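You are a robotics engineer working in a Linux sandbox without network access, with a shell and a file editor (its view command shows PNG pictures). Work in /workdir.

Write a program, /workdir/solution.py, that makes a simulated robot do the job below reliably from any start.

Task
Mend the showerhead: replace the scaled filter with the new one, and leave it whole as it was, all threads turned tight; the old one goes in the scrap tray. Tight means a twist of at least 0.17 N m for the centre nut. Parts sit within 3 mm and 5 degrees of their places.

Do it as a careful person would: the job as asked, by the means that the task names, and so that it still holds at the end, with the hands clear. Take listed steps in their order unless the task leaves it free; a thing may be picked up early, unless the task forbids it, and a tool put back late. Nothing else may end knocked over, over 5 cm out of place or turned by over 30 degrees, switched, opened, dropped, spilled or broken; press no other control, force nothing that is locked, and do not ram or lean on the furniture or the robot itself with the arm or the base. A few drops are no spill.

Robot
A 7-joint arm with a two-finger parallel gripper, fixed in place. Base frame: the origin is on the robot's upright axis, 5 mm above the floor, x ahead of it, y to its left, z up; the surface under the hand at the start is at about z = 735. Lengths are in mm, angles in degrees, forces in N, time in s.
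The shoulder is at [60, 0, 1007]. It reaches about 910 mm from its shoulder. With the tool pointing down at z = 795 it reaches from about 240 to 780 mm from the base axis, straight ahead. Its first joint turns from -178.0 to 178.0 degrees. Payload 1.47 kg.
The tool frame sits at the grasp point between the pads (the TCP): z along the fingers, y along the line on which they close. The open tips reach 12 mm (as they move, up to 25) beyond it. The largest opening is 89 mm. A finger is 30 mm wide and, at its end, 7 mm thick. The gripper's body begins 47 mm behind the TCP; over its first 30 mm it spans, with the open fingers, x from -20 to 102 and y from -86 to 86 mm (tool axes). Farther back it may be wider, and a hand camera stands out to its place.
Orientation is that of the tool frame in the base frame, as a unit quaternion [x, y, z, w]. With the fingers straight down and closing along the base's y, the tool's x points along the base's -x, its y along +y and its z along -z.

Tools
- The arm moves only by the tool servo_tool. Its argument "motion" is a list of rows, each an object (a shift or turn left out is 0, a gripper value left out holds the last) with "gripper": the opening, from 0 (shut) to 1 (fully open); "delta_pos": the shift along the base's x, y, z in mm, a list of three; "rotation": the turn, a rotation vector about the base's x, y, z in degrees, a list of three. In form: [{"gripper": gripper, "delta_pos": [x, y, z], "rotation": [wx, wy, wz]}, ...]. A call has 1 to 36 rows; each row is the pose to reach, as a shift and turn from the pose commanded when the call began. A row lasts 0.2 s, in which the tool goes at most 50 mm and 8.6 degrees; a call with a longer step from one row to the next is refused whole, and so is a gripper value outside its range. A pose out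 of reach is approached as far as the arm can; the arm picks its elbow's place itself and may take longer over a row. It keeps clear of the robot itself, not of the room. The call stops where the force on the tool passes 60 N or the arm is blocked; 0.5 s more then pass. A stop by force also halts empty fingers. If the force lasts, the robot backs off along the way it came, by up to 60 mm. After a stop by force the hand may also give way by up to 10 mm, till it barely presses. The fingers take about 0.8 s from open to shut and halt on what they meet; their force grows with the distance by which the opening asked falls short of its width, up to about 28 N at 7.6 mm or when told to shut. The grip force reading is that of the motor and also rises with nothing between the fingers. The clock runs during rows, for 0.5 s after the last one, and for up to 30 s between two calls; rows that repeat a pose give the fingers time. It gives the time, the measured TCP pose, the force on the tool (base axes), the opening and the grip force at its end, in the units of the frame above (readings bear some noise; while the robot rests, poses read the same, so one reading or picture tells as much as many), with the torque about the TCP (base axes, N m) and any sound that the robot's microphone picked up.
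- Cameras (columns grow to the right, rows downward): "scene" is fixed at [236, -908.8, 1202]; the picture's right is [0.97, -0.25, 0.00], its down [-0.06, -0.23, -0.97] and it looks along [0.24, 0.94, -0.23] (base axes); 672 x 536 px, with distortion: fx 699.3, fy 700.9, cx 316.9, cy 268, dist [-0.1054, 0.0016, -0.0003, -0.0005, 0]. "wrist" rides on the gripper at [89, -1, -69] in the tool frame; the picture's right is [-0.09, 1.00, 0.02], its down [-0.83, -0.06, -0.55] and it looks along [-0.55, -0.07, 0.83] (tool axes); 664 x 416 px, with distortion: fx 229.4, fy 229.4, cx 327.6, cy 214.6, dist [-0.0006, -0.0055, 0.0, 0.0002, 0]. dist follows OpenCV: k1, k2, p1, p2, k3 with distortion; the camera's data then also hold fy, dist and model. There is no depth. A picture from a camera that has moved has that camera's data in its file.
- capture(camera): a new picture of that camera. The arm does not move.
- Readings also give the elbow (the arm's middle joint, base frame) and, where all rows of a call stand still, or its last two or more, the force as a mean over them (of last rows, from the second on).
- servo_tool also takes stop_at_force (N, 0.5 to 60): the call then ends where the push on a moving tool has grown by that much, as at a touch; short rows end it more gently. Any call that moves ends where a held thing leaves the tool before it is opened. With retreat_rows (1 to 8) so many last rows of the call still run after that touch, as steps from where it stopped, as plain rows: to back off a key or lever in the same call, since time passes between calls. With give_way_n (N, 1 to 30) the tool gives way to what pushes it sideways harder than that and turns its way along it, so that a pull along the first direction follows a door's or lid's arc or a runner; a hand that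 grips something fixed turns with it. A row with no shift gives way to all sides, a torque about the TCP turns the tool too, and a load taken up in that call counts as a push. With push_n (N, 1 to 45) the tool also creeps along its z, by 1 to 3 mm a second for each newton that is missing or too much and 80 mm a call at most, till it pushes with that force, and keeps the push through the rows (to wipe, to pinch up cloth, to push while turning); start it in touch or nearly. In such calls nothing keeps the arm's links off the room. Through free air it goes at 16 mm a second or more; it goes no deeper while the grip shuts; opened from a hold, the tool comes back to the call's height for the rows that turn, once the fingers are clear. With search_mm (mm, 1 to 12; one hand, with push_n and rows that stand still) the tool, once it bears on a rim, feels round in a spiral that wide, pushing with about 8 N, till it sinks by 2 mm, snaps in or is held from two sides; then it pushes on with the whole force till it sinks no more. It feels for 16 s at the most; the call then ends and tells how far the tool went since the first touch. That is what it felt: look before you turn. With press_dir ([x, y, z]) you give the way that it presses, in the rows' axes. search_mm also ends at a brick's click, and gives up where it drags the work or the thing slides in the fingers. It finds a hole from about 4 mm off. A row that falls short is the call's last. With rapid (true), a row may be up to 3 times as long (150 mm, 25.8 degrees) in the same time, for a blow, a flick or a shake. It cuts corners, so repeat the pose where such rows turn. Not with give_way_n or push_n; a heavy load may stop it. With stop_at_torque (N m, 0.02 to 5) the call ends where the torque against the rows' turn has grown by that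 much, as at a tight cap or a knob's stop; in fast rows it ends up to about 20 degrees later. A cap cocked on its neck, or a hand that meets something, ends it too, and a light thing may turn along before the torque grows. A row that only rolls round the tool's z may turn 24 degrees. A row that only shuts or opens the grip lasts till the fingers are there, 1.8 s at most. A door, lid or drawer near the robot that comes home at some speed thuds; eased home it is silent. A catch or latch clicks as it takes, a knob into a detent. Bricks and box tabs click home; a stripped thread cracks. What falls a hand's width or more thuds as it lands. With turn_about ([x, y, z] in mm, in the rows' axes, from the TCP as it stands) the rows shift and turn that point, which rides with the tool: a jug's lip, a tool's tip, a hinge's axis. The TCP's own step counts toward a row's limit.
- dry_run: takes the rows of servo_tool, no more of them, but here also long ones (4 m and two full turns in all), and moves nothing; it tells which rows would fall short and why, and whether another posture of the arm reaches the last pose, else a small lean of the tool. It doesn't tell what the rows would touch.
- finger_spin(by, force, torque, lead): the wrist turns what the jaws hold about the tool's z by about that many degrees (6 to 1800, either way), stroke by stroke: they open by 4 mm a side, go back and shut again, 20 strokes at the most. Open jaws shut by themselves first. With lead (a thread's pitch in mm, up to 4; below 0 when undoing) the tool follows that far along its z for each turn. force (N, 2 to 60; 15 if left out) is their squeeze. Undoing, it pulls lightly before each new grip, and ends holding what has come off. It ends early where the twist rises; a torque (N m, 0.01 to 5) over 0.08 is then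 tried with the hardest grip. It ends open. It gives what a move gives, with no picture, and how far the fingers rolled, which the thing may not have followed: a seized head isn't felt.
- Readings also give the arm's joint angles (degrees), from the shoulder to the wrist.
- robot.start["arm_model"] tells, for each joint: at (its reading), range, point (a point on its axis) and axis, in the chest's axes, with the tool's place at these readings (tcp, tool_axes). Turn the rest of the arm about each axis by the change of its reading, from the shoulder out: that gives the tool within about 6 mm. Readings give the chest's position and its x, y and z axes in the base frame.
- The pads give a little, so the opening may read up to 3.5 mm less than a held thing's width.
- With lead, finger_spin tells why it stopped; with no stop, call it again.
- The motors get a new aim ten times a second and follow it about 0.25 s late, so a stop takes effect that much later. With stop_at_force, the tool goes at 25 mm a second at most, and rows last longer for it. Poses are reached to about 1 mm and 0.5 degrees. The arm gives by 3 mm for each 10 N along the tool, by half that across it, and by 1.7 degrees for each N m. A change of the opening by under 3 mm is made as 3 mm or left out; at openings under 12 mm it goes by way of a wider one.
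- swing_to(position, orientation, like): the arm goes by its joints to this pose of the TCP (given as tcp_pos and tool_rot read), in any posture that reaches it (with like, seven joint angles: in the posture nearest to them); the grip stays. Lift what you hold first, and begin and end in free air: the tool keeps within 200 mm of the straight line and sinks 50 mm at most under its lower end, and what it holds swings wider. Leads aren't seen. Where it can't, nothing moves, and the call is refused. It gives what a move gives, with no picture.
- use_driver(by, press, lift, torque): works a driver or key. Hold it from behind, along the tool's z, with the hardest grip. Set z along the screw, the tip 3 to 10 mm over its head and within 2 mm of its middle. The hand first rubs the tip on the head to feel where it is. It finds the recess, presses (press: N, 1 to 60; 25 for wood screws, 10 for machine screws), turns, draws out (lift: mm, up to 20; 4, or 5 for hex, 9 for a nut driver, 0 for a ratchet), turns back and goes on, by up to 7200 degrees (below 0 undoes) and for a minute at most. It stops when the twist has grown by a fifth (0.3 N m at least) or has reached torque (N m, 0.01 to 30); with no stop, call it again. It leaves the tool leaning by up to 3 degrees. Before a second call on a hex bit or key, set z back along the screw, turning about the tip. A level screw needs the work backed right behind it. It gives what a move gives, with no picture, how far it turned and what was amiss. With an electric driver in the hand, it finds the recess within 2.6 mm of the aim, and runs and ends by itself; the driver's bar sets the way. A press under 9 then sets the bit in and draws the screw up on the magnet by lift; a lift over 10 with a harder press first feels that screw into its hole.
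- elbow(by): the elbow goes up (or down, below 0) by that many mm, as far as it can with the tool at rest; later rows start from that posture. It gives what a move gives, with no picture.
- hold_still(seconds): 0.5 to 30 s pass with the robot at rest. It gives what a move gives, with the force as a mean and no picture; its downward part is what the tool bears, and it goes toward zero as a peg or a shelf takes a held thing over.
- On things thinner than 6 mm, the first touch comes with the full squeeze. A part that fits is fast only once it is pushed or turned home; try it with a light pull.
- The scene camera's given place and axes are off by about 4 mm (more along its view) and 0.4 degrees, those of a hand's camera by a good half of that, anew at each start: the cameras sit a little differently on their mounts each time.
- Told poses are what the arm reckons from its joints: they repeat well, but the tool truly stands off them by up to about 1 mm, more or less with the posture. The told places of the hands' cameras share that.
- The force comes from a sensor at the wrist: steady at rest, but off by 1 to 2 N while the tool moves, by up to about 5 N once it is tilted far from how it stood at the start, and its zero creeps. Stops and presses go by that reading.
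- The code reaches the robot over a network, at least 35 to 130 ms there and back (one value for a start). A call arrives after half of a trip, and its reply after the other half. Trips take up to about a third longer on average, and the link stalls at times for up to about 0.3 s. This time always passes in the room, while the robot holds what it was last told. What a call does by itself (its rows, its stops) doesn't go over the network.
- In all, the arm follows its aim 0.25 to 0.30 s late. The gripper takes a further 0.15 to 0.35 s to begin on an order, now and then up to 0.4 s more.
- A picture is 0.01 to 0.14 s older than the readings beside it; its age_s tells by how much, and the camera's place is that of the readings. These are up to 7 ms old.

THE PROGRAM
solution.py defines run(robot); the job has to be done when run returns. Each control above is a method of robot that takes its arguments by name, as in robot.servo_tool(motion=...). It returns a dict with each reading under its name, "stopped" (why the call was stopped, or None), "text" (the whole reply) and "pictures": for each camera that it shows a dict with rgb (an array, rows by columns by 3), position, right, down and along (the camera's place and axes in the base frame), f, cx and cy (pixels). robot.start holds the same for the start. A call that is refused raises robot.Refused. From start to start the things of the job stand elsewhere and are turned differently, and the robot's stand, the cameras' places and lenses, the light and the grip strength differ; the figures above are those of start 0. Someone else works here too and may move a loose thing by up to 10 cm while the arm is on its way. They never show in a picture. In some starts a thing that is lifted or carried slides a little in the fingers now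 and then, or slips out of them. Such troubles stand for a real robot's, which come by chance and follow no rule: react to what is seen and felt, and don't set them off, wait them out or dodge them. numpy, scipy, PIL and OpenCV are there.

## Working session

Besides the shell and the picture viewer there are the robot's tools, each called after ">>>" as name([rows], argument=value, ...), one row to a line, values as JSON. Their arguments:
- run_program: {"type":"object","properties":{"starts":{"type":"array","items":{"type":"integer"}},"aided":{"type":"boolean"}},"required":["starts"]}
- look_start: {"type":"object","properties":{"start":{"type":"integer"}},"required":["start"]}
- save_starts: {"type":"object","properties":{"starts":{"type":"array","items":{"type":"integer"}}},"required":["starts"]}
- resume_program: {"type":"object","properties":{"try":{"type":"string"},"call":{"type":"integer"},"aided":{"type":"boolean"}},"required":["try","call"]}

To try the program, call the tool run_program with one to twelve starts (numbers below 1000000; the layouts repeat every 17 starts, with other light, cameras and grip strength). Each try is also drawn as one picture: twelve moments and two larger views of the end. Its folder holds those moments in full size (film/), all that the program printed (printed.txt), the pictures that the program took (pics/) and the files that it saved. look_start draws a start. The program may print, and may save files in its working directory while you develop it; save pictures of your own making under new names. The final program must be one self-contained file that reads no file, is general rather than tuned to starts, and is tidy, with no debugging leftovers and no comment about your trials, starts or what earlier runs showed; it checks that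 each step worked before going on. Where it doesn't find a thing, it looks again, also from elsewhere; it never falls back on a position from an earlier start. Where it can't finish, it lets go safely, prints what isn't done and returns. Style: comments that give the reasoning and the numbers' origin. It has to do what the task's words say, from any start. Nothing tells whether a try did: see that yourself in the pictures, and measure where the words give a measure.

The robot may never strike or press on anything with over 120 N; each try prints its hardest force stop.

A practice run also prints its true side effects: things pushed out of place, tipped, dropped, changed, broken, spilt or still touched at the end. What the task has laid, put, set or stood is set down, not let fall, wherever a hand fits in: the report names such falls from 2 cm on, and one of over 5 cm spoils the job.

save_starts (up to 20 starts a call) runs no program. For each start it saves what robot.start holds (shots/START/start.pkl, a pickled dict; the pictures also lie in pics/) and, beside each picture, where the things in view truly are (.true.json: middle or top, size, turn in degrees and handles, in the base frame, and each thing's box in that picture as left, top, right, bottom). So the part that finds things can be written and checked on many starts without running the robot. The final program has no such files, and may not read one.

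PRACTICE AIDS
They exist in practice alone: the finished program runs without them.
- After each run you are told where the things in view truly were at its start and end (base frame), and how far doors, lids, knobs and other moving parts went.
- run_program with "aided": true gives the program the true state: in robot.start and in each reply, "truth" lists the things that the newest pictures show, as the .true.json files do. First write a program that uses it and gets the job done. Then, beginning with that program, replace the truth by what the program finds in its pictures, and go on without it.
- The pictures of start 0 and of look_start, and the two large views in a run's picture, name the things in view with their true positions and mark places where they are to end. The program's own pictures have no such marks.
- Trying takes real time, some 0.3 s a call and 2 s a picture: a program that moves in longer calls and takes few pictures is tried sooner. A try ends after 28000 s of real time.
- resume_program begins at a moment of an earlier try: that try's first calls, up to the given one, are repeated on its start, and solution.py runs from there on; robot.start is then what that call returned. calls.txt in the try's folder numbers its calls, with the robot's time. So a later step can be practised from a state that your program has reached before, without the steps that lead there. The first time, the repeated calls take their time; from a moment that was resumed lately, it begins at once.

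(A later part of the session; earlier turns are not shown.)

```bash
cd /workdir && cat src/a_base.py src/b_room.py
```

```text
"""Replace the scaled filter of a showerhead that is clamped face up on a board.

The head is a stack on a threaded stud: filter, spreader disc, spray face and
centre nut. The program maps the table from above, calibrates the wrist camera
on the head, takes the stack apart onto free table, lays the scaled filter in
the scrap tray, rebuilds the stack with the new filter and tightens the nut.

Lengths are in mm, angles in degrees, forces in N and twists in N m.
A pose is [x, y, z, heading, lean]. The heading is the direction in which the
wrist camera stands out; the lean tips the fingers that way about their closing line.
"""
from dataclasses import dataclass, replace
from itertools import product

import cv2
import numpy as np
from scipy import ndimage
from scipy.optimize import least_squares
from scipy.spatial.transform import Rotation

SHOULDER = np.array([60.0, 0.0, 1007.0])
UP = np.array([0.0, 0.0, 1.0])
WIDEST, FINGER_WIDTH = 89.0, 30.0
GIVE = 0.3                  # the arm gives this far along the tool for each newton
# From arm_model: the wrist joint lies 247 behind the TCP and 76 off the tool's axis;
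# upper arm and forearm are 298 and 351 long, joint to joint; the forearm's axis passes 77 over the elbow.
WRIST_BACK, WRIST_ASIDE, UPPER_ARM, FOREARM, FOREARM_CRANK = 247.0, 76.0, 298.0, 351.0, 77.0
ARM_RADII = [50.0] + [42.0] * 7 + [80.0]        # of the wrist joint, the forearm and the elbow
ROLL_LIMIT = 158.0          # the last joint ends at 175; the rest is left for the elbow's drift


class Trouble(Exception):
    """A step has failed and its retries are used up."""


class Mishap(Trouble):
    """Something has gone wrong with a part that a new attempt can put right."""


# ---------------------------------------------------------------- geometry

def unit(angle):
    return np.array([np.cos(np.radians(angle)), np.sin(np.radians(angle))])


def direction(vector):
    return np.degrees(np.arctan2(vector[..., 1], vector[..., 0]))


def bearing(point):
    return direction(np.asarray(point)[..., :2] - SHOULDER[:2])


def distance(a, b=SHOULDER):
    """Distance in plan, by default from the shoulder."""
    return np.linalg.norm(np.asarray(a)[..., :2] - np.asarray(b)[..., :2], axis=-1)


def normalised(vector):
    return vector / np.linalg.norm(vector, axis=-1, keepdims=True)


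def wrapped(angle):
    return (angle + 180) % 360 - 180


def attitude(pose):
    heading, lean = pose[..., 3], pose[..., 4]
    return Rotation.from_euler("ZYX", np.stack([heading, -lean, np.full_like(lean, 180)], -1), degrees=True)


def raised(pose, by):
    return pose + np.multiply.outer(by, [0, 0, 1, 0, 0])


def pose_holding(in_tool, point, heading, lean):
    """The pose that brings the tool-frame point in_tool to point."""
    pose = np.array([*point, heading, lean], float)
    pose[:3] -= attitude(pose).apply(in_tool)
    return pose


def tip_reach(opening):
    """How far the tips stand beyond the TCP: they swing on 55 mm links, from 12 (open) to 25."""
    return np.sqrt(55.0 ** 2 - (opening / 2 - 9.0) ** 2) - 30.0


def tips_at(point, opening, heading, lean):
    """The pose with the fingertips either side of point. Of leaning ones, the lower corner goes there."""
    aside = np.clip(-lean, -7, 7)
    corner = (FINGER_WIDTH / 2 - abs(aside)) * abs(np.sin(np.radians(lean)))
    return pose_holding([aside, 0, tip_reach(opening)], point + corner * UP, heading, lean)


def hover(pose):
    """The pose over a grip from which the camera sees the whole part past the fingers."""
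    back = np.sin(np.radians(max(pose[4], 0))) * unit(pose[3])
    return pose + 45.0 * np.array([*-back, 1, 0, 0])


def arm_points(poses, swivel):
    """For each pose, points from the wrist joint along the forearm, and last the elbow.

    The swivel is the elbow's angle round the line from shoulder to wrist: 0 is up, 90 to the right.
    """
    axis = attitude(poses).apply(UP)
    flange, crank = poses[:, :3] - WRIST_BACK * axis, SHOULDER
    for _ in range(3):          # the wrist joint stands off toward the forearm, whose place depends on it
        outward = flange - crank
        wrist = flange - WRIST_ASIDE * normalised(outward - axis * (outward * axis).sum(axis=1, keepdims=True))
        stretch = np.linalg.norm(wrist - SHOULDER, axis=1, keepdims=True)
        line = (wrist - SHOULDER) / stretch
        upward = normalised(UP - line * line[:, 2:])
        bend = np.dstack([upward, np.cross(line, upward)]) @ unit(swivel)
        along = np.clip((UPPER_ARM ** 2 - FOREARM ** 2 + stretch ** 2) / (2 * stretch), -UPPER_ARM, UPPER_ARM)
        elbow = SHOULDER + along * line + np.sqrt(UPPER_ARM ** 2 - along ** 2) * bend
        crank = elbow + FOREARM_CRANK * bend
    return np.concatenate([np.linspace(wrist, crank, len(ARM_RADII) - 1, axis=1), elbow[:, None]], axis=1)


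def reachable(poses, swivel, spare):
    """Whether the arm gets to each pose neither stretched nor folded up, and without flipping its wrist."""
    wrist, *_, crank, elbow = np.swapaxes(arm_points(poses, swivel), 0, 1)
    stretch = np.linalg.norm(wrist - SHOULDER, axis=1)
    inward = normalised(np.cross(np.cross(crank - elbow, wrist - crank), wrist - crank))
    bent = (attitude(poses).apply(UP) * inward).sum(axis=1) > 0.2 + spare / 200
    last_joint = bearing(poses) - poses[:, 3] + swivel / 2
    return (bent & (distance(poses) > 230) & (stretch > 200) & (stretch < UPPER_ARM + FOREARM - spare)
            & (np.abs(last_joint) < ROLL_LIMIT - spare))


def hand_balls(opening):
    """Balls (x, y, z in the tool frame, radius) that enclose the hand but for its fingers."""
    balls = [(93, 0, -80, 27), (60, 0, -112, 14), (-42, 0, -97, 26)]        # camera, its strut, the box behind
    balls += [(0, 0, z, 48) for z in range(-130, -291, -40)]
    for side in (-1, 1):
        balls += [(0, side * 25, -85, 38), (0, side * (opening / 4 + 47), -62, 18),
                  (0, side * (opening / 2 + 14), tip_reach(opening) - 50, 15)]
    return np.array(balls, float)


def finger_balls(opening):
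    return np.array([(x, side * (opening / 2 + radius - 1), tip_reach(opening) - back, radius)
                     for x in (-9, 9) for side in (-1, 1) for back, radius in ((5, 6), (24, 9))])


# ---------------------------------------------------------------- pictures

class View:
    """A picture with its camera. The mount is a correction to the camera's told place."""

    def __init__(self, picture, reading, mount=np.zeros(6)):
        self.picture = picture
        # Logarithms turn the unknown exposure and colour cast into mere offsets.
        self.log = np.log(np.asarray(picture["rgb"], np.float32) + 8)
        self.tcp = np.array(reading["tcp_pos"], float)
        self.tool = Rotation.from_quat(reading["tool_rot"])
        self.opening = reading["opening"]
        self.remount(mount)

    def remount(self, mount):
        """Shift (mm) and turn (degrees) the camera, in its own axes."""
        self.mount = mount
        told = np.array([self.picture[key] for key in ("right", "down", "along")], float)
        self.eye = np.asarray(self.picture["position"], float) + mount[:3] @ told
        self.axes = Rotation.from_rotvec(mount[3:], degrees=True).as_matrix() @ told

    def project(self, points):
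        """Pixels of base-frame points; points outside the lens's field land far off the picture."""
        picture = self.picture
        local = (np.asarray(points) - self.eye) @ self.axes.T
        depth = np.maximum(local[..., 2], 1e-3)
        x, y = local[..., 0] / depth, local[..., 1] / depth
        r2 = x * x + y * y
        k1, k2, p1, p2, k3 = picture.get("dist", np.zeros(5))
        gain = 1 + r2 * (k1 + r2 * (k2 + r2 * k3))
        column = picture["cx"] + picture["f"] * (x * gain + 2 * p1 * x * y + p2 * (r2 + 2 * x * x))
        row = picture["cy"] + picture.get("fy", picture["f"]) * (y * gain + 2 * p2 * x * y + p1 * (r2 + 2 * y * y))
        # Beyond the picture's corners the distortion polynomial folds back.
        corner = np.hypot(*self.log.shape[:2]) / 2 / picture["f"]
        return np.where((r2 < (1.15 * corner) ** 2)[..., None], np.stack([column, row], -1), -1e4)

    def rays(self, pixels):
        picture = self.picture
        lens = np.array([[picture["f"], 0, picture["cx"]], [0, picture.get("fy", picture["f"]), picture["cy"]], UP])
        flat = cv2.undistortPoints(np.array(pixels, float)[:, None], lens, np.array(picture.get("dist", np.zeros(5))))
        return normalised(np.column_stack([flat[:, 0], np.ones(len(flat))]) @ self.axes)

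    def sample(self, points, image=None):
        """The image's values at a 2-D array of base-frame points; NaN outside the picture."""
        return cv2.remap(self.log if image is None else image, self.project(points).astype(np.float32), None,
                         cv2.INTER_LINEAR, borderValue=(np.nan,) * 4)

    def hand_mask(self):
        """The pixels that the gripper's body, the fingers and their links cover, with 3 mm to spare."""
        inner, tip = self.opening / 2, tip_reach(self.opening)
        # Each piece is an outline in the tool's y and z, with its half width in x.
        pieces = [(40, [(-46, -50), (46, -50), (-50, -75), (50, -75)])]
        for side in (-1, 1):
            finger = [(inner - 3, tip + 3), (inner + 11, tip + 3), (inner + 20, tip - 45), (inner - 3, tip - 45)]
            links = [(inner, tip - 42), (inner + 20, tip - 44), (inner / 2 + 54, -58), (70, -75), (5, -75)]
            pieces += [(16, np.multiply(finger, (side, 1))), (20, np.multiply(links, (side, 1)))]
        mask = np.zeros(self.log.shape[:2], np.uint8)
        for half, outline in pieces:
            corners = self.tcp + self.tool.apply([(x, y, z) for x in (-half, half) for y, z in outline])
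            local = (corners - self.eye) @ self.axes.T
            pixels = self.picture["f"] * local[:, :2] / local[:, 2:] + [self.picture["cx"], self.picture["cy"]]
            cv2.fillConvexPoly(mask, cv2.convexHull(pixels.astype(np.int32)), 1)
        return mask > 0


def plane(centre, half, cell, z):
    """A level square grid of points round centre, indexed [x, y]."""
    steps = np.arange(-half, half + cell / 2, cell)
    x, y = np.meshgrid(centre[0] + steps, centre[1] + steps, indexing="ij")
    return np.dstack([x, y, np.full_like(x, z)])


# ---------------------------------------------------------------- moving

class Arm:
    """Moves to absolute poses by keeping track of the pose that was last commanded."""

    def __init__(self, robot):
        self.robot = robot
        self.reading = robot.start
        self.mount, self.swivel = np.zeros(6), 0.0
        # Joints 1, 3 and 5 share the bearing, so the last joint tells on which turn the heading is.
        self.pose = np.array([0, 0, 0, bearing(self.tcp) - self.reading["joint angles"][6], 0.0])
        self.take_measured_pose()

    @property
    def tcp(self):
        return np.array(self.reading["tcp_pos"], float)

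    @property
    def tool(self):
        return Rotation.from_quat(self.reading["tool_rot"])

    @property
    def opening(self):
        return self.reading["opening"]

    @property
    def twist(self):
        """The tightening twist on what is held. It tells only right after a turn: at rest the pads creep."""
        return self.reading["torque"][2]

    def take_measured_pose(self):
        self.turn = self.tool
        x_axis = self.turn.apply([1, 0, 0])
        heading = self.pose[3] + wrapped(direction(x_axis) - self.pose[3])
        self.pose = np.array([*self.tcp, heading, np.degrees(np.arcsin(x_axis[2]))])

    def go(self, *poses, grip=None, step=30.0, turn=8.0, **options):
        """Go through the poses in straight lines, by step and turn a row. Tells whether it got through."""
        rows, last = [], self.pose
        for pose in np.array(poses, float):
            change = pose - last
            count = int(max(np.linalg.norm(change[:3]) / step, np.hypot(*change[3:]) / turn) - 1e-6) + 1
            rows.extend(np.linspace(last, pose, count + 1)[1:])
            last = pose
        while rows:
            self.keep_elbow()
            count = min(10 if self.swivel else 36, len(rows))
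            while np.hypot(*(rows[count - 1] - self.pose)[3:]) > 175:     # a rotation vector ends at 180
                count -= 1
            if not self._send(np.array(rows[:count]), grip, options):
                return False
            rows = rows[count:]
        return True

    def _send(self, rows, grip, options):
        motion = [{"delta_pos": (row[:3] - self.pose[:3]).tolist(),
                   "rotation": (attitude(row) * self.turn.inv()).as_rotvec(degrees=True).tolist()} for row in rows]
        if grip is not None:
            for row in motion:
                row["gripper"] = float(np.clip(grip / WIDEST, 0, 1))
        self.reading = self.robot.servo_tool(motion=motion, **options)
        stopped, text = self.reading["stopped"], self.reading["text"]
        if stopped and "on the row's line" in text:
            line = np.vstack([np.linspace(a, b, 100) for a, b in zip([self.pose, *rows], rows)])
            self.pose = line[np.argmin(np.linalg.norm(line[:, :3] - self.tcp, axis=1))]
        elif "push_n" in options:
            self.take_measured_pose()
            self.pose[2] -= GIVE * options["push_n"]
            return not stopped
        elif stopped or "out of reach" in text or np.linalg.norm(rows[-1, :3] - self.tcp) > 12:
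            self.take_measured_pose()
            return False
        else:
            self.pose = rows[-1]
        self.turn = attitude(self.pose)
        return not stopped

    def keep_elbow(self):
        """The elbow wanders off as the hand moves and rolls; bring it back to its height."""
        by = arm_points(self.pose[None], self.swivel)[0, -1, 2] - self.reading["elbow"][2]
        if abs(by) > (15 if self.swivel else 25):
            self.reading = self.robot.elbow(by=float(by))

    def grip(self, opening):
        self.go(self.pose, grip=opening)

    def feel(self, pose, force=4.0, step=1.5):
        """Creep toward the pose. Tells whether something was touched on the way."""
        return not self.go(pose, step=step, stop_at_force=force)

    def look(self):
        """A wrist picture, taken at rest: pictures are older than the readings beside them."""
        self.reading = self.robot.hold_still(seconds=0.5)
        return View(self.robot.capture(camera="wrist")["pictures"]["wrist"], self.reading, self.mount)

    def roll_to(self, pose, turn=20.0, **options):
        """Turn on the spot. Only an upright hand that doesn't shift may take long rows."""
        if abs(pose[4]) > 1:
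            return self.go(pose, **options)
        self.go([*pose[:3], self.pose[3], 0])
        return self.go([*pose[:4], 0], turn=turn, **options)

    def upward_force(self):
        return self.robot.hold_still(seconds=0.5)["mean force"][2]

    def circle_to(self, pose):
        """Go to the pose on an arc round the shoulder, which keeps the last joint in its range."""
< truncated lines 326-479 >
... on the robot's side of the table's edge, which runs along the board some 30 cm before it."""
    ahead = unit(handle + 90) * np.sign(unit(handle + 90) @ (stud - SHOULDER)[:2])
    before = (stud - grid)[..., :2] @ ahead

    def step(edge):
        return occupied[np.abs(before - edge - 12) < 12].mean() - occupied[np.abs(before - edge + 12) < 12].mean()

    return before > max(range(280, 380, 6), key=step) - 20


def matched_points(views):
    """The places of the printed details that neighbouring views have in common."""
    sift, points = cv2.SIFT_create(contrastThreshold=0.015), [np.zeros((0, 3))]
    found = [sift.detectAndCompute(np.asarray(view.picture["rgb"], np.uint8), np.uint8(~view.hand_mask()))
             for view in views]
    for a, b, (keys_a, looks_a), (keys_b, looks_b) in zip(views, views[1:], found, found[1:]):
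        if keys_a and keys_b:
            pairs = cv2.BFMatcher(crossCheck=True).match(looks_a, looks_b)
            from_a = a.rays([keys_a[pair.queryIdx].pt for pair in pairs])
            from_b = b.rays([keys_b[pair.trainIdx].pt for pair in pairs])
            normal, base = np.cross(from_a, from_b), b.eye - a.eye
            along = (np.cross(base, from_b) * normal).sum(axis=1) / (normal ** 2).sum(axis=1)
            points.append((a.eye + along[:, None] * from_a)[np.abs(normalised(normal) @ base) < 4])
    return np.vstack(points)


def leaflet_height(views, grid):
    """The height of the leaflet's leaning face over each cell of a grid on the table; inf elsewhere.

    No view sees table through the air over it, so by its outline alone it would be a wall.
    """
    points = matched_points(views) - grid[0, 0, 2] * UP
    points = points[(points[:, 2] > 15) & (points[:, 2] < TALLEST)]
    rows, best = np.column_stack([points[:, :2], np.ones(len(points))]), np.zeros(len(points), bool)
    chance = np.random.default_rng(0)
    for _ in range(600 if len(points) > 3 else 0):
        three = chance.choice(len(points), 3, replace=False)
        face = np.linalg.lstsq(rows[three], points[three, 2], rcond=None)[0]
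        on_face = np.abs(rows @ face - points[:, 2]) < 8
        if 0.7 < np.hypot(*face[:2]) < 3 and on_face.sum() > best.sum():
            best = on_face
    if best.sum() < 40:
        return np.full(grid.shape[:2], np.inf)
    face = np.linalg.lstsq(rows[best], points[best, 2], rcond=None)[0]
    across = unit(direction(face) + 90)
    left, right = np.percentile(points[best, :2] @ across, (1, 99)) + [-60, 60]       # its blank margins
    height, sideways = grid[..., :2] @ face[:2] + face[2], grid[..., :2] @ across
    return np.where((height > -70) & (sideways > left) & (sideways < right), np.maximum(height, 0) + 8, np.inf)


class Room:
    """What stands round the head, and the ways that the hand has among it."""
    CELL = 6.0

    def __init__(self, arm, views, grey, table, stud, handle, tray, parts):
        self.arm, self.table, self.stud, self.parts = arm, table, stud, parts
        self.caution = 0.0          # how much higher ways go since the arm met something that the map lacks
        self.failed_grips = []
        self.grid = grid = plane(stud, 480, self.CELL, self.table)
        carved = carve(views, [bare_table(view, grey) for view in views], grid)
        # Carving roofs wide things over and bridges narrow gaps, so known things get their own shapes.
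        board = in_box(grid, stud, handle, np.add(BOARD_ALONG, (-4, 8)), BOARD_ACROSS + 4)
        known = board | self.under_tray(tray)
        for part in parts:
            known |= distance(grid, part.place) < part.radius
        beside = ndimage.distance_transform_edt(~known) * self.CELL
        floor = off_the_table(carved > 0, grid, stud, handle)
        things = (carved > 0) & (beside > 14) & ~floor
        things &= (beside > 40) | ndimage.binary_dilation(things & (beside > 40), iterations=5)
        # Outlines lose a thing's narrow top and pale spots: fill it out to its full height.
        carved = ndimage.maximum_filter(carved * things, 13)
        things = ndimage.binary_closing(things, iterations=3) & (beside > 14) | things
        # A bin's grey bottom passes for table. Only a thing that wide can be taller than a bottle.
        hollow = ndimage.binary_fill_holes(things | floor) & ~things & ~floor
        hollow &= (patch_radius(hollow) * self.CELL < BIN_RADIUS) & (beside > 40)
        things = ndimage.binary_dilation(things | hollow)
        wide = (patch_radius(things) * self.CELL > 0.8 * BIN_RADIUS) | (distance(grid, stud) > 400)     # or cut off
        wide &= ndimage.distance_transform_edt(things | floor) * self.CELL > 20        # less its shadow
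        carved = np.minimum(np.where(hollow, TALLEST, carved), np.where(wide, TALLEST, TALLEST_BOTTLE))
        # A narrow strip before the leaflet never counts as bare table, but nothing could stand in it.
        leaflet = leaflet_height(views, grid)
        if np.isfinite(leaflet).any():
            things &= np.isfinite(leaflet) | (beside + ndimage.distance_transform_edt(np.isinf(leaflet)) * self.CELL > 80)
        self.fixed = np.minimum(carved * things, leaflet)
        for region, top in ((floor, TRAY_RIM),          # a low kerb, so that nothing is set down there
                            (board, BOARD_TOP), (in_box(grid, stud, handle, (0, HANDLE_END), 18), CLAMP_TOP),
                            (in_box(grid, stud, handle, CLAMP_ALONG, CLAMP_ACROSS + 4), CLAMP_TOP),
                            (distance(grid, stud) < 29, BODY_TOP), (distance(grid, stud) < 8, STUD_TOP)):
            self.fixed[region] = top
        self.place_tray(tray)

    def under_tray(self, tray):
        length, width = np.divide(TRAY_SIZE, 2)
        return in_box(self.grid, *tray, (-length, length), width)

    def place_tray(self, tray):
        """Enter the tray, and tabulate the distance to the nearest thing: below 0 inside one."""
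        self.tray = tray
        under = self.under_tray(tray)
        self.heights = np.maximum(self.fixed, np.where(ndimage.binary_erosion(under), TRAY_FLOOR, TRAY_RIM * under))
        solid = self.heights[..., None] > np.arange(0, TALLEST + 120, self.CELL)
        outside, inside = ndimage.distance_transform_edt(~solid), ndimage.distance_transform_edt(solid)
        self.field = self.CELL * np.where(solid, 0.5 - inside, outside - 0.5).astype(np.float32)

    def at(self, layer, points):
        """A map layer's values under the points."""
        index = np.moveaxis(points[..., :2] - self.grid[0, 0, :2], -1, 0) / self.CELL
        return ndimage.map_coordinates(layer, index, order=0, mode="nearest")

    def resting_places(self, part, middle, half):
        """A grid of points round middle, and which of them could be the centre of the part lying loose."""
        grid = np.vstack([plane(middle, half, 4.0, self.table + z) for z in np.arange(part.height / 2, STUD_TOP, 4)])
        reach = np.hypot(part.radius, part.height / 2)
        index = np.moveaxis(grid - self.grid[0, 0], -1, 0) / self.CELL
        gap = ndimage.map_coordinates(self.field, index, order=1, cval=-1e3)
        # It rests on the table or, where the map is exact, on the rig or the tray.
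        exact = (distance(grid, self.stud) < HANDLE_END) | (distance(grid, self.tray[0]) < TRAY_SIZE[1])
        exact &= self.at(ndimage.maximum_filter(self.heights, 13), grid) <= STUD_TOP
        possible = (grid[..., 2] < self.table + reach) | exact & (gap < reach)
        possible &= (gap > part.height / 2 - self.CELL) & (distance(grid) > 280)
        for other in self.parts:
            if other is not part:
                possible &= (distance(grid, other.place) > other.radius) | (grid[..., 2] > other.place[2] + 2)
        return grid, possible

    def gaps(self, poses, balls, but=None):
        """For each pose, the clearance of each ball and of the arm from all things but the given part."""
        centres = poses[:, None, :3] + np.einsum("nij,kj->nki", attitude(poses).as_matrix(), balls[:, :3])
        centres = np.concatenate([centres, arm_points(poses, self.arm.swivel)], axis=1)
        index = np.moveaxis(centres - self.grid[0, 0], -1, 0) / self.CELL
        gaps = ndimage.map_coordinates(self.field, index, order=1, cval=1e3)
        for part in self.parts:
            if part is not but and part.place is not None:
                aside, above = distance(centres, part.place) - part.radius, centres[..., 2] - part.place[2]
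                gaps = np.minimum(gaps, np.maximum(aside, above))
        return gaps - np.append(balls[:, 3], ARM_RADII)

    def crowding(self, poses, balls, but=None, spare=16.0):
        """For each pose, the squared shortfall of clearance; out of reach counts as far worse."""
        flat = np.reshape(poses, (-1, 5))
        cost = (np.maximum(MARGIN - self.gaps(flat, balls, but), 0) ** 2).sum(axis=1)
        cost += 1e6 * ~reachable(flat, self.arm.swivel, spare)
        return cost.reshape(np.shape(poses)[:-1])

    def grip_heading(self, part, place, lean, liked):
        """The cost and the heading of the best way to have the open fingers round the part at place."""
        headings = bearing(place) + wrapped(liked + np.arange(0, 360, 10.0) - bearing(place))
        poses = [part.grip_pose(place, heading, lean) for heading in headings]
        balls = hand_balls(part.opening)
        if distance(place, self.stud) > 10:         # on the stud the fingers are meant to be close
            balls = np.vstack([balls, finger_balls(part.opening)])
        cost = self.crowding(poses, balls, part) + 0.15 * np.abs(wrapped(headings - liked))
        return cost.min(), headings[cost.argmin()]

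    def righting_grip(self, part, centre, axis):
        """The grip pose across a fallen part's tilt, the lean that rights it best, and the tilt left then."""
        choices = []
        for heading in bearing(centre) + np.arange(-140, 141, 4.0):
            needed = np.degrees(np.arctan2(axis[:2] @ unit(heading), axis[2]))
            skew = np.degrees(np.arcsin(abs(axis[:2] @ unit(heading + 90))))
            for lean, aside in product(np.linspace(*LEAN_RANGE, 19), (0, -8, 8)):
                # The tips pass its centre by 7 where the table lets them.
                pose = pose_holding([aside, 0, tip_reach(2 * part.radius) - 7], centre, heading, lean)
                corner = np.abs(unit(lean)) @ [tip_reach(2 * part.radius), FINGER_WIDTH / 2]
                pose[2] = max(pose[2], self.table + corner + 1.5)
                final = np.clip(lean + needed, *LEAN_RANGE)
                left = abs(lean + needed - final)
                choices.append((pose, final, left, 20 * skew ** 2 + 15 * left + (lean ** 2 + final ** 2) / 20 + aside ** 2))
        poses, finals, lefts, cost = map(np.array, zip(*choices))
        cost += self.crowding(poses, np.vstack([hand_balls(part.opening), finger_balls(part.opening)]), part)
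        for failed in self.failed_grips:
            cost += 2000 * (np.abs(poses - failed).max(axis=1) < 15)
        if cost.min() > 1e5:
            raise Trouble(f"the {part.name} lies out of reach")
        return poses[cost.argmin()], finals[cost.argmin()], lefts[cost.argmin()]

    def sweep(self, nut, lean):
        """The cost and the two end headings of the best stroke for turning the nut; long ones save regrips."""
        headings = bearing(self.stud) + np.arange(-140, 141, 10.0)
        poses = [nut.grip_pose(self.stud + nut.seat * UP, heading, lean) for heading in headings]
        cost = self.crowding(poses, hand_balls(nut.opening), nut) + 0.1 * np.abs(headings - headings.mean())
        return min((cost[first:last + 1].max() + 170 - 10 * (last - first), headings[first], headings[last])
                   for first in range(len(cost)) for last in range(first + 6, min(first + 18, len(cost))))

    def way(self, start, end, balls):
        """Poses from start to end that keep clear and, in case something slips, as low as they can."""
        ways, middle = [], (start + end) / 2
        aside = unit(direction(end - start) + 90) * min(1.0, distance(start, end) / 150)
        levels = min(start[2], end[2]) + np.arange(0, TALLEST + 80, 8.0)
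        lifting = 0.2 * np.abs(levels - levels[0] - self.caution)
        for swerve in (0, -70, 70, -150, 150):
            for heading, lean in dict.fromkeys(product((middle[3], start[3], end[3]), (middle[4], 0))):
                via = np.array([*(middle[:2] + swerve * aside), 0, heading, lean])
                count = int(max(distance(start, via) / 12, abs(end[3] - start[3]) / 14)) + 2
                line = np.vstack([np.linspace(start, via, count), np.linspace(via, end, count)[1:]]) * [1, 1, 0, 1, 1]
                costs = self.crowding(raised(line[:, None], levels), balls, spare=7) + lifting
                # Rise before a thing and sink after it, and don't dip between two.
                level = ndimage.maximum_filter1d(costs.argmin(axis=1), 3)
                level = np.minimum(np.maximum.accumulate(level), np.maximum.accumulate(level[::-1])[::-1])
                points = np.arange(len(line))
                level = np.where(costs[points, level] < 1e6, level, costs.argmin(axis=1))
                cost = costs[points, level].max() + 0.15 * abs(swerve)
                ways.append((cost, [*raised(line, levels[level]), end]))
                if cost < 0.2 * (max(start[2], end[2]) + 40 - levels[0]):       # as good as it gets
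                    return ways[-1][1]
        return min(ways, key=lambda way: way[0])[1]

    def parking_place(self, part, lean, liked, shunned):
        """Where the part's top goes on open table near the head, and the heading for it."""
        room = ndimage.distance_transform_edt(self.heights == 0) * self.CELL
        for place in shunned + [other.place for other in self.parts if other.place is not None]:
            room = np.minimum(room, distance(self.grid, place) - 30)
        # Well inside the reach, so that the part can still be had if someone moves it.
        span = distance(self.grid)
        cost = (distance(self.grid, self.stud) + 4 * np.maximum(part.radius + 45 - room, 0)
                + 2 * np.maximum(np.abs(span - 530) - 80, 0) + np.where(room < part.radius + 12, np.inf, 0))
        cost, grid, choices = cost[::3, ::3].ravel(), self.grid[::3, ::3].reshape(-1, 3), []
        upright = np.column_stack([grid + 30 * UP, bearing(grid), np.zeros(len(grid))])
        cost += self.crowding(upright, np.zeros((0, 4)))        # the arm alone, to draw up a short list
        for index in np.argsort(cost)[:60]:
            place = np.append(grid[index, :2], self.table + part.height)
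            crowding, heading = self.grip_heading(part, place, lean, liked)
            choices.append((cost[index] + crowding, place, heading))
        cost, place, heading = min(choices, key=lambda choice: choice[0])
        if cost > 1e4:
            raise Trouble(f"there is no free table for the {part.name}")
        return place, heading
```

```bash
cd /workdir && sed -n 322,345p src/a_base.py; sed -n 1,140p src/b_room.py
```

```text
        return self.robot.hold_still(seconds=0.5)["mean force"][2]

    def circle_to(self, pose):
        """Go to the pose on an arc round the shoulder, which keeps the last joint in its range."""
        ends = [[distance(p), bearing(p), *p[2:]] for p in (self.pose, pose)]
        count = int(abs(ends[1][1] - ends[0][1]) / 10) + 2
        return self.go(*[[*(SHOULDER[:2] + q[0] * unit(q[1])), *q[2:]] for q in np.linspace(*ends, count)[1:]])

    def swing_to(self, pose):
        """Go to a high pose and end with the elbow up, a little to the side of the swivel."""
        like = np.array([bearing(pose), 15, 0, 65, 0, 100, bearing(pose) - pose[3]])
        like += np.sign(self.swivel) * np.array([-45, 0, 60, 0, -30, 0, 15])
        try:
            self.reading = self.robot.swing_to(position=pose[:3].tolist(), like=like.tolist(),
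                                               orientation=attitude(pose).as_quat().tolist())
            self.pose = pose
            self.take_measured_pose()
        except self.robot.Refused:
            self.circle_to(pose)


# ---------------------------------------------------------------- the room

# The rig at its middling size, from the stud: along the handle, across it, and above the table.
BOARD_ALONG, BOARD_ACROSS, BOARD_TOP = (-58.0, 192.0), 47.5, 12.0
CLAMP_ALONG, CLAMP_ACROSS, CLAMP_TOP = (90.0, 126.0), 31.0, 45.0
HANDLE_END, BODY_TOP, FACE_TOP, STUD_TOP = 175.0, 50.0, 77.0, 86.0
TRAY_SIZE, TRAY_RIM, TRAY_FLOOR = (126.0, 96.0), 25.0, 4.0
TABLE_GUESS = 742.0         # the table's height to within 15 mm
TALLEST, BIN_RADIUS, TALLEST_BOTTLE = 365.0, 100.0, 275.0         # a waste bin's sizes and a spray bottle's
MARGIN = 16.0               # the clearance aimed at: the map's cell and the arm's corner cutting
LEAN_RANGE = (-32.0, 58.0)  # beyond these the camera, or the box behind the hand, would meet the table
LEANS = (0.0, -8.0, 8.0, -16.0, 16.0, -24.0, 24.0)


def ramp(value, low, high):
    return np.clip((value - low) / (high - low), 0, 1)


def table_grey(views):
    """The log colour of the grey table, less its brightness: it fills most of what the arm reaches."""
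    grid = plane(SHOULDER, 800, 10, TABLE_GUESS)
    span = np.linalg.norm(grid[..., :2] - SHOULDER[:2], axis=-1)
    zone = (span > 400) & (span < 750) & (grid[..., 0] > 330)
    colours = np.vstack([view.sample(grid, np.where(view.hand_mask()[..., None], np.nan, view.log))[zone]
                         for view in views])
    return np.nanmedian(colours - colours.mean(axis=1, keepdims=True), axis=0)


def tints(view, grey):
    """Per pixel, how much it looks like wood, the clamp's blue and the tray's red; NaN on the hand."""
    log = cv2.GaussianBlur(view.log, (0, 0), 0.8) - grey
    red, blue = log[..., 0] - log[..., 1], log[..., 2] - log[..., 1]
    tray = ramp(red, 0.35, 0.48)        # its hue may be anything from orange to crimson
    wood = ramp(red - blue, 0.2, 0.35) * ramp(red, 0.03, 0.1) * (1 - tray)
    layers = np.dstack([wood, ramp(blue - red, 0.15, 0.35), tray])
    layers[view.hand_mask()] = np.nan
    return layers.astype(np.float32)


def agreed(views, images, grid):
    """The mean over the views at each grid point. Only what lies at the grid's height adds up."""
    samples = np.array([view.sample(grid, image) for view, image in zip(views, images)])
    count = np.isfinite(samples).sum(axis=0)
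    return np.nansum(samples, axis=0) / np.maximum(count, min(2, len(views))).astype(np.float32)


def in_box(points, origin, angle, along, across):
    """Which points lie in a level rectangle, given from origin along and across the angle."""
    offset = points[..., :2] - origin[:2]
    u, v = offset @ unit(angle), offset @ unit(angle + 90)
    return (u >= along[0]) & (u <= along[1]) & (np.abs(v) <= across)


def share(layer, shape):
    """For each place, the layer's mean under the shape."""
    return cv2.filter2D(layer, -1, shape.astype(np.float32) / shape.sum(), borderType=cv2.BORDER_CONSTANT)


def find_rig(views, grey):
    """The stud's rough place and the handle's direction: a wooden board with a blue clamp. Else None."""
    cell, middle = 5.0, (300.0, 0.0)
    layers = [tints(view, grey) for view in views]
    grid = plane(middle, 800, cell, TABLE_GUESS + BOARD_TOP)
    wood = agreed(views, layers, grid)[..., 0]
    blue = agreed(views, layers, plane(middle, 800, cell, TABLE_GUESS + CLAMP_TOP))[..., 1]
    local, zero, best = plane((0, 0), 230, cell, 0), np.zeros(2), (0.0,)
    for angle in range(0, 360, 3):
        board = in_box(local, zero, angle, BOARD_ALONG, BOARD_ACROSS)
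        around = in_box(local, zero, angle, np.add(BOARD_ALONG, (-20, 20)), BOARD_ACROSS + 20) & ~board
        clamp = in_box(local, zero, angle, CLAMP_ALONG, CLAMP_ACROSS)
        bare = board & ~clamp & ~in_box(local, zero, angle, (-30, HANDLE_END), 22)
        score = (share(wood, bare) - share(wood, around)) * share(blue, clamp)
        peak = np.unravel_index(score.argmax(), score.shape)
        if score[peak] > best[0]:
            best = (score[peak], grid[peak][:2], angle)
    return best[1:] if best[0] > 0.12 else None


def find_tray(views, grey, middle, half, table):
    """The tray's middle and the direction of its length: a red rectangle. Else None."""
    cell = 3.0
    grid = plane(middle, half, cell, table + 0.7 * TRAY_RIM)
    red = agreed(views, [tints(view, grey) for view in views], grid)[..., 2]
    local, zero, best = plane((0, 0), 105, cell, 0), np.zeros(2), (0.0,)
    length, width = np.divide(TRAY_SIZE, 2)
    for angle in range(0, 180, 4):
        inside = in_box(local, zero, angle, (-length, length), width)
        around = in_box(local, zero, angle, (-length - 15, length + 15), width + 15) & ~inside
        score = share(red, inside) - share(red, around)
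        peak = np.unravel_index(score.argmax(), score.shape)
        if score[peak] > best[0]:
            best = (score[peak], grid[peak][:2], angle)
    return best[1:] if best[0] > 0.45 else None


def bare_table(view, grey):
    """1 where a pixel shows bare table, 0 where it shows anything else, NaN on the hand.

    The table is even and shades softly, so things tell themselves by their colour or by sharp
    edges. A clear glass shows only by its edges, hence the low bar, set by the picture's grain.
    """
    hand = view.hand_mask()
    light = view.log.mean(axis=2)
    fine = cv2.GaussianBlur(light, (0, 0), 0.8) - cv2.GaussianBlur(light, (0, 0), 1.8)
    energy = np.sqrt(cv2.GaussianBlur(fine * fine, (0, 0), 1.2))
    tint = cv2.GaussianBlur(view.log, (0, 0), 1.2) - grey
    tint = np.hypot(tint[..., 0] - tint[..., 1], tint[..., 2] - tint[..., 1])
    labels, _ = ndimage.label((energy > max(2.6 * np.percentile(energy[~hand], 35), 0.007)) | (tint > 0.12))
    even = ~hand & ((labels == 0) | (np.bincount(labels.ravel())[labels] < 25))        # such specks are grain
    # A white flank is even too, but fenced in: only wide areas count, and no gap under 12 pixels joins them.
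    labels, _ = ndimage.label(ndimage.distance_transform_edt(even) > 6)
    wide = (labels > 0) & (np.bincount(labels.ravel())[labels] > 0.08 * view.picture["f"] ** 2)
    return np.where(hand, np.nan, ndimage.binary_dilation(wide, iterations=12, mask=even)).astype(np.float32)


def carve(views, masks, grid):
    """The height of what stands on each cell of a grid on the table.

    A point is empty if bare table is seen through it. A fifth of the views must say so,
    since a single one may miss a pale flank.
    """
    heights, standing = np.zeros(grid.shape[:2]), np.ones(grid.shape[:2], bool)
    for height in np.arange(8.0, TALLEST, 8.0):
        seen = np.array([view.sample(grid + height * UP, mask) for view, mask in zip(views, masks)])
        standing &= (seen > 0.8).sum(axis=0) <= 0.2 * np.isfinite(seen).sum(axis=0)
        heights[standing] = height + 8
    return heights


def patch_radius(mask):
    """For each cell, the radius in cells of a circle as large as the patch that it belongs to."""
    labels, _ = ndimage.label(mask)
    return np.sqrt(np.bincount(labels.ravel())[labels] / np.pi)


def off_the_table(occupied, grid, stud, handle):
    """The cells on the robot's side of the table's edge, which runs along the board some 30 cm before it."""
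    ahead = unit(handle + 90) * np.sign(unit(handle + 90) @ (stud - SHOULDER)[:2])
    before = (stud - grid)[..., :2] @ ahead
```

```bash
cd /workdir && sed -n 1,330p src/d_job.py
```

```text
# ---------------------------------------------------------------- the job

LOOKOUT_HEIGHT = 1180.0     # clears the tallest thing even where a swing sinks by 50
LEAN_COST = 12.0            # a degree of lean, in units of crowding: upright grips are the surest
SWIVEL_COST = 3.0           # a degree of the elbow's swivel, likewise
PITCH = 1.0                 # the stud is M6
PULLS = (3.0, 7.0)          # rises that pull on a fast nut with about 5 and 11 N
FIRM = 0.23                 # the twist asked for, and a third more
TIGHT = 0.32                # the twist aimed at, which is well within what the pads can give
ATTEMPTS = 8


def lookout(angle, span=510.0, roll=0.0, lean=0.0):
    return np.array([*(SHOULDER[:2] + span * unit(angle)), LOOKOUT_HEIGHT, angle + roll, lean])


class Job:
    def __init__(self, robot):
        self.arm = Arm(robot)
        self.parts = self.nut, self.face, self.disc, self.scaled, self.new = head_parts()
        self.views, self.grey, self.room = [], None, None
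        self.stud = self.handle = None          # the stud's axis at the spray face's top; the handle's direction
        self.held = self.in_hand = None         # the part in the fingers; its top's middle in the tool frame
        self.as_gripped = None                  # where that top was when it was gripped, and the view of it
        self.shunned = []                       # places that have proved bad for setting things down

    def steps(self):
        return [("look over the table", self.survey),
                ("measure the head", self.measure_head),
                ("take off the centre nut", lambda: self.move(self.nut, self.park)),
                ("measure the open head", self.measure_finely),
                ("take off the spray face", lambda: self.move(self.face, self.park)),
                ("take off the spreader disc", lambda: self.move(self.disc, self.park)),
                ("scrap the scaled filter", lambda: self.move(self.scaled, self.scrap, self.scrap_place)),
                ("fit the new filter", lambda: self.move(self.new, self.fit, self.seat)),
                ("refit the spreader disc", lambda: self.move(self.disc, self.fit, self.seat)),
                ("refit the spray face", lambda: self.move(self.face, self.fit, self.seat)),
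                ("screw the centre nut tight", lambda: self.move(self.nut, self.screw_on, self.seat))]

    def seat(self, part):
        return self.stud + part.seat * UP

    def scrap_place(self, part):
        return np.append(self.room.tray[0], self.room.table + TRAY_FLOOR + part.height)

    def over_stud(self, part, gap):
        return self.stud + (STUD_TOP - FACE_TOP + gap + part.height) * UP

    def held_top(self):
        return self.arm.tcp + self.arm.tool.apply(self.in_hand)

    # ------------------------------------------------------------ looking round

    def look_from(self, lookouts):
        views = []
        for pose in lookouts:
            self.arm.circle_to(pose)
            views.append(self.arm.look())
        return views

    def look_again(self):
        """Fresh views from high up, from other places than those of the first survey."""
        angle = bearing(self.stud)
        if self.room:
            self.travel(lookout(angle), WIDEST)
        views = self.look_from([lookout(angle + by, 660, lean=25) for by in (-30, -15, 0, 15, 30)]
                               + [lookout(angle + by) for by in (25, -25, 0)])
        self.arm.swing_to(lookout(angle))
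        return views

    def survey(self):
        """Find the head, the new filter and the tray, and map all else that stands there."""
        arm = self.arm
        angle = bearing(arm.pose)
        if not arm.go(lookout(angle, min(distance(arm.pose), 540), arm.pose[3] - angle), grip=WIDEST):
            raise Trouble("the arm can't rise")
        arm.swing_to(lookout(angle))
        angles = np.arange(-60, 61, 20) * (1 if angle < 0 else -1)
        self.views = self.look_from([lookout(angle, 610, lean=15) for angle in angles])
        self.grey = table_grey(self.views)
        rig = find_rig(self.views, self.grey)
        if not rig:
            self.views += self.look_from([lookout(angle) for angle in -1.4 * angles])
            rig = find_rig(self.views, self.grey)
        if not rig:
            raise Trouble("the showerhead is not to be seen")
        # Views from either side, along the table, give the heights of things.
        angle = bearing(rig[0])
        self.views += self.look_from([lookout(angle + by, roll=-115 * np.sign(by))
                                      for by in (-10, -28, -46, 10, 28, 46)])
        arm.circle_to(lookout(angle))
        middle, self.handle = find_rig(self.views, self.grey) or rig
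        self.set_stud(np.append(middle, TABLE_GUESS + FACE_TOP), self.parts[:4])
        for look in (lambda: self.views, self.look_again):
            views = look()
            tray = find_tray(views, self.grey, middle, 480, TABLE_GUESS)
            score, self.new.place = spot(views, self.grey, self.new, middle, 450,
                                         TABLE_GUESS + self.new.height + np.array([-8, 8]))
            if tray and score > 0.3:
                self.room = Room(arm, self.views, self.grey, TABLE_GUESS, self.stud, self.handle, tray, self.parts)
                return self.choose_swivel()
        raise Trouble(f"the {'new filter' if tray else 'scrap tray'} is not to be seen")

    def choose_swivel(self):
        """Work with the elbow up, unless something tall between robot and work is better passed by its side."""
        arm, costs = self.arm, {}
        stops = [(part, part.place) for part in self.parts] + [(self.scaled, self.scrap_place(self.scaled))]
        for arm.swivel in (0.0, -65.0, 65.0):
            grips = [[self.room.grip_heading(*stop, lean, 0)[0] for lean in LEANS] for stop in stops]
            strokes = [self.room.sweep(self.nut, lean)[0] for lean in LEANS]
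            worst = (np.vstack([grips, strokes]) + LEAN_COST * np.abs(LEANS)).min(axis=1).max()
            costs[arm.swivel] = worst + SWIVEL_COST * abs(arm.swivel)
        arm.swivel = min(costs, key=costs.get)
        arm.swing_to(lookout(bearing(self.stud)))

    def set_stud(self, stud, parts_on_it):
        self.stud = stud
        for part in parts_on_it:
            part.place = self.seat(part)

    def sight_face(self, rolls, lift, reach):
        """Sightings of the spray face, each from the lowest clear pose near a roll and at least lift over it."""
        sightings = []
        for roll in rolls:
            choices = [(by, lean, rise) for by in (0, -20, 20) for lean in LEANS for rise in range(0, 100, 15)]
            poses = [pose_holding([0, 0, lift], self.stud + rise * UP, bearing(self.stud) + roll + by, lean)
                     for by, lean, rise in choices]
            crowding = self.room.crowding(poses, hand_balls(WIDEST))
            best = np.argmin(crowding + np.abs(choices) @ [0.5, 3, 1])
            if crowding[best] < MARGIN ** 2:
                self.travel(poses[best], WIDEST)
                view = self.arm.look()
                middle, size, score = fit_top(view, self.face, self.stud, reach, np.arange(0.82, 1.2, 0.025))
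                if score > 0.28:
                    sightings.append((view, middle, size))
        return sightings

    def measure_head(self):
        """Find the stud by sight and its height by touch, well enough to take the nut."""
        arm, nut = self.arm, self.nut
        sightings = self.sight_face((-60, 0, 60), 125, 30)
        if sightings:
            self.stud = np.median([middle for _, middle, _ in sightings], axis=0)
        sightings += self.sight_face((120, 40, -40, -120), 70, 25)
        if len(sightings) < 2:
            raise Trouble("the spray face can't be made out")
        self.set_stud(calibrate(sightings, self.face.radius)[1], self.parts[:4])
        nut_top, face_top = self.touch_head(0, nut.seat + 12, nut.seat - 12), None
        if nut_top:
            self.stud[2] = nut_top - nut.height
            face_top = self.touch_head(2 * nut.radius + 12, nut.seat + 5, -6)      # astride the nut
        if not face_top or nut_top - face_top < 0.8 * nut.height:
            raise Trouble("the head doesn't feel as it looks")
        arm.mount, stud, scale = calibrate(sightings, self.face.radius, face_top)
        for part in self.parts:
            part.resize(scale)
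        self.set_stud(stud, self.parts[:4])
        table = face_top - scale * FACE_TOP
        nut.place[2], self.new.place[2] = nut_top, table + self.new.height
        for view in self.views:
            view.remount(arm.mount)
        self.room = Room(arm, self.views, self.grey, table, stud, self.handle, self.room.tray, self.parts)

    def measure_finely(self):
        """With the nut gone all nozzles show, and the camera can be calibrated to a few tenths."""
        sightings = self.sight_face((-90, 90), 115, 8) + self.sight_face((120, 60, 0, -60, -120), 50, 8)
        if len(sightings) < 2:
            raise Trouble("the spray face can't be made out")
        self.arm.mount, stud, scale = calibrate(sightings, self.face.radius, self.stud[2])
        for part in self.parts:
            part.resize(scale)
        self.set_stud(stud, self.parts[1:4])
        self.room.table = stud[2] - scale * (stud[2] - self.room.table)
        for part in (self.nut, self.new):
            part.place[2] = self.room.table + part.height

    def touch_head(self, opening, start, end):
        """The height at which the fingertips meet the head, between start and end over the face. Else None."""
        arm = self.arm
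        lean, low, high = self.nut_stroke()
        level = tips_at(self.stud, opening, (low + high) / 2, lean)
        self.travel(raised(level, start + 8), opening)
        touched = arm.feel(raised(level, end), force=3, step=1)
        height = self.stud[2] + arm.tcp[2] - level[2]
        arm.go(raised(level, start + 8))
        return height if touched else None

    def sighted(self, part, place, reach, least=0.35):
        """Where the part's top shows, within reach of place and at that height. Else None."""
        view = self.arm.look()
        for model in (part, replace(part, dots=())):        # where chrome mirrors the dark hand, only its rim shows
            middle, _, score = fit_top(view, model, place, reach)
            if score > least:
                return middle
        return None

    def search(self, part):
        """Find the part, near its place or else anywhere. Gives its centre and the direction of its top."""
        for look, half in ((lambda: self.look_round(part.place), 170), (self.look_again, 470)):
            views = look()
            grid, possible = self.room.resting_places(part, part.place, half)
            centres = grid[possible & likely_cells(views, self.grey, part, grid)]
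            for _ in range(4):
                score, guess, _ = fit_body(part, views, centres) if len(centres) else (0, None, None)
                if score < 0.3:
                    break
                near, close = distance(centres, guess) < 25, self.look_round(guess, 100)
                score, centre, axis = fit_body(part, close, centres[near])
                if score > 0.42 and np.linalg.norm(centres - centre, axis=1).min() < 6:
                    return centre, top_direction(part, close, centre, axis)
                centres = centres[~near]
        raise Trouble(f"the {part.name} is not to be seen")

    def recover(self, part):
        """Find a part that was moved or has fallen. Unless it stands upright on the table, stand it there."""
        centre, top = self.search(part)
        tilt = np.degrees(np.arccos(top[2]))
        part.place = centre + part.drop(tilt) * UP
        part.upset = tilt > 10 or abs(centre[2] - part.height / 2 - self.room.table) > 2.5
        if part.upset:
            self.stand_up(part, centre, top)
        else:
            part.place[2] = self.room.table + part.height

    def look_round(self, place, height=170):
        """Views of the place from three sides, with the hand at least that height over the table."""
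        views, angle = [], bearing(place)
        over = SHOULDER[:2] + min(distance(place), 640) * unit(angle)
        for heading in angle + np.array([-115, 0, 115]):
            level = np.array([*(over + 30 * unit(heading)), self.room.table, heading, 0])
            poses = raised(level, np.arange(height, 430, 15))
            crowding = self.room.crowding(poses, self.balls(WIDEST))
            if crowding.min() < MARGIN ** 2:
                self.travel(poses[crowding.argmin()], None if self.held else WIDEST)
                views.append(self.arm.look())
        return views or [self.arm.look()]

    # ------------------------------------------------------------ carrying

    def balls(self, opening):
        """Balls that enclose the whole hand and what it holds."""
        balls = [hand_balls(opening), finger_balls(opening)]
        if self.held:
            rim = [(*(self.held.radius * unit(angle)), -self.held.height) for angle in range(0, 360, 60)]
            foot = self.in_hand + self.arm.tool.inv().apply(rim + [(0, 0, -self.held.height)])
            balls.append(np.column_stack([foot, np.zeros(len(foot))]))
        return np.vstack(balls)

    def travel(self, pose, opening=None):
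        arm = self.arm
        if opening is not None and abs(opening - arm.opening) > 3:
            arm.grip(opening)
        arrived = arm.go(*self.room.way(arm.pose, pose, self.balls(arm.opening)))
        self.check_held()
        if not arrived:
            arm.go(raised(arm.pose, 30))
            self.room.caution += 70
            self.shunned.append(pose[:3])
            raise Mishap("the arm was stopped on its way")

    def check_held(self):
        """The fingers shut on nothing once a part has left them."""
        part = self.held
        if part and self.arm.opening < 2 * part.radius - 6:
            part.place, self.held = np.append(self.held_top()[:2], self.room.table + part.height), None
            part.upset = distance(part.place, self.stud) > 4
            if not part.upset:
                part.place = self.seat(part)
            self.arm.go(raised(self.arm.pose, 30))
            raise Mishap(f"the {part.name} slipped out of the fingers")

    def move(self, part, put, goal=None):
        """Take the part and put it. If a mishap has left it in the fingers, it is set down and gripped anew."""
        if self.held and put != self.park:
            self.park(part)
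        if not self.held:
            self.take(part, goal)
        put(part)

    def choose_grip(self, part, goal):
        """The grip pose that is clearest both here and at the goal. The lean stays while a part is held."""
        liked = bearing(self.stud) + part.turned
        choices = []
        for lean in LEANS:
            onward, arrival = self.room.grip_heading(part, goal(part), lean, bearing(self.stud)) if goal else (0, None)
            cost, heading = self.room.grip_heading(part, part.place, lean, arrival + part.turned if goal else liked)
            choices.append((cost + onward + LEAN_COST * abs(lean), heading, lean))
        cost, heading, lean = min(choices)
        if cost > 1e5:
            raise Trouble(f"the {part.name} is out of reach")
        return part.grip_pose(part.place, heading, lean)

    def approach(self, part, goal):
        """Come over the part and see it from there, since it may have been moved. Gives the grip pose."""
        for _ in range(8):
            if part.upset:
                self.recover(part)
                continue
            pose = self.choose_grip(part, goal)
            self.travel(hover(pose), part.opening)
            seen = self.sighted(part, part.place, 18)
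            if seen is None:
                self.recover(part)
                continue
            off, part.place = distance(seen, part.place), seen
            if off < 3:
                return part.grip_pose(seen, *pose[3:])
        raise Trouble(f"the {part.name} is not to be found")

    def take(self, part, goal):
        if part is self.nut and distance(part.place, self.stud) < 10 and self.feel_for_nut():
            return self.unscrew()
        self.grasp(part, self.approach(part, goal), part.depth + 8)
        self.as_gripped = (part.place, self.arm.look())
        self.lift(part)

    def grasp(self, part, pose, start):
        """Feel down to the pose from start over it, and shut the fingers on the part."""
        arm = self.arm
        arm.go(raised(pose, start))
        if arm.feel(pose, force=5, step=3):
            arm.go(raised(pose, arm.tcp[2] - pose[2] + 1.5))        # the tips come forward as they shut
        arm.grip(0)
        if abs(arm.opening - 2 * part.radius) > 3:
            arm.grip(part.opening)
            arm.go(hover(pose))
            self.room.failed_grips.append(pose)
            raise Mishap(f"the fingers didn't get a proper hold of the {part.name}")

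    def stand_up(self, part, centre, axis):
```

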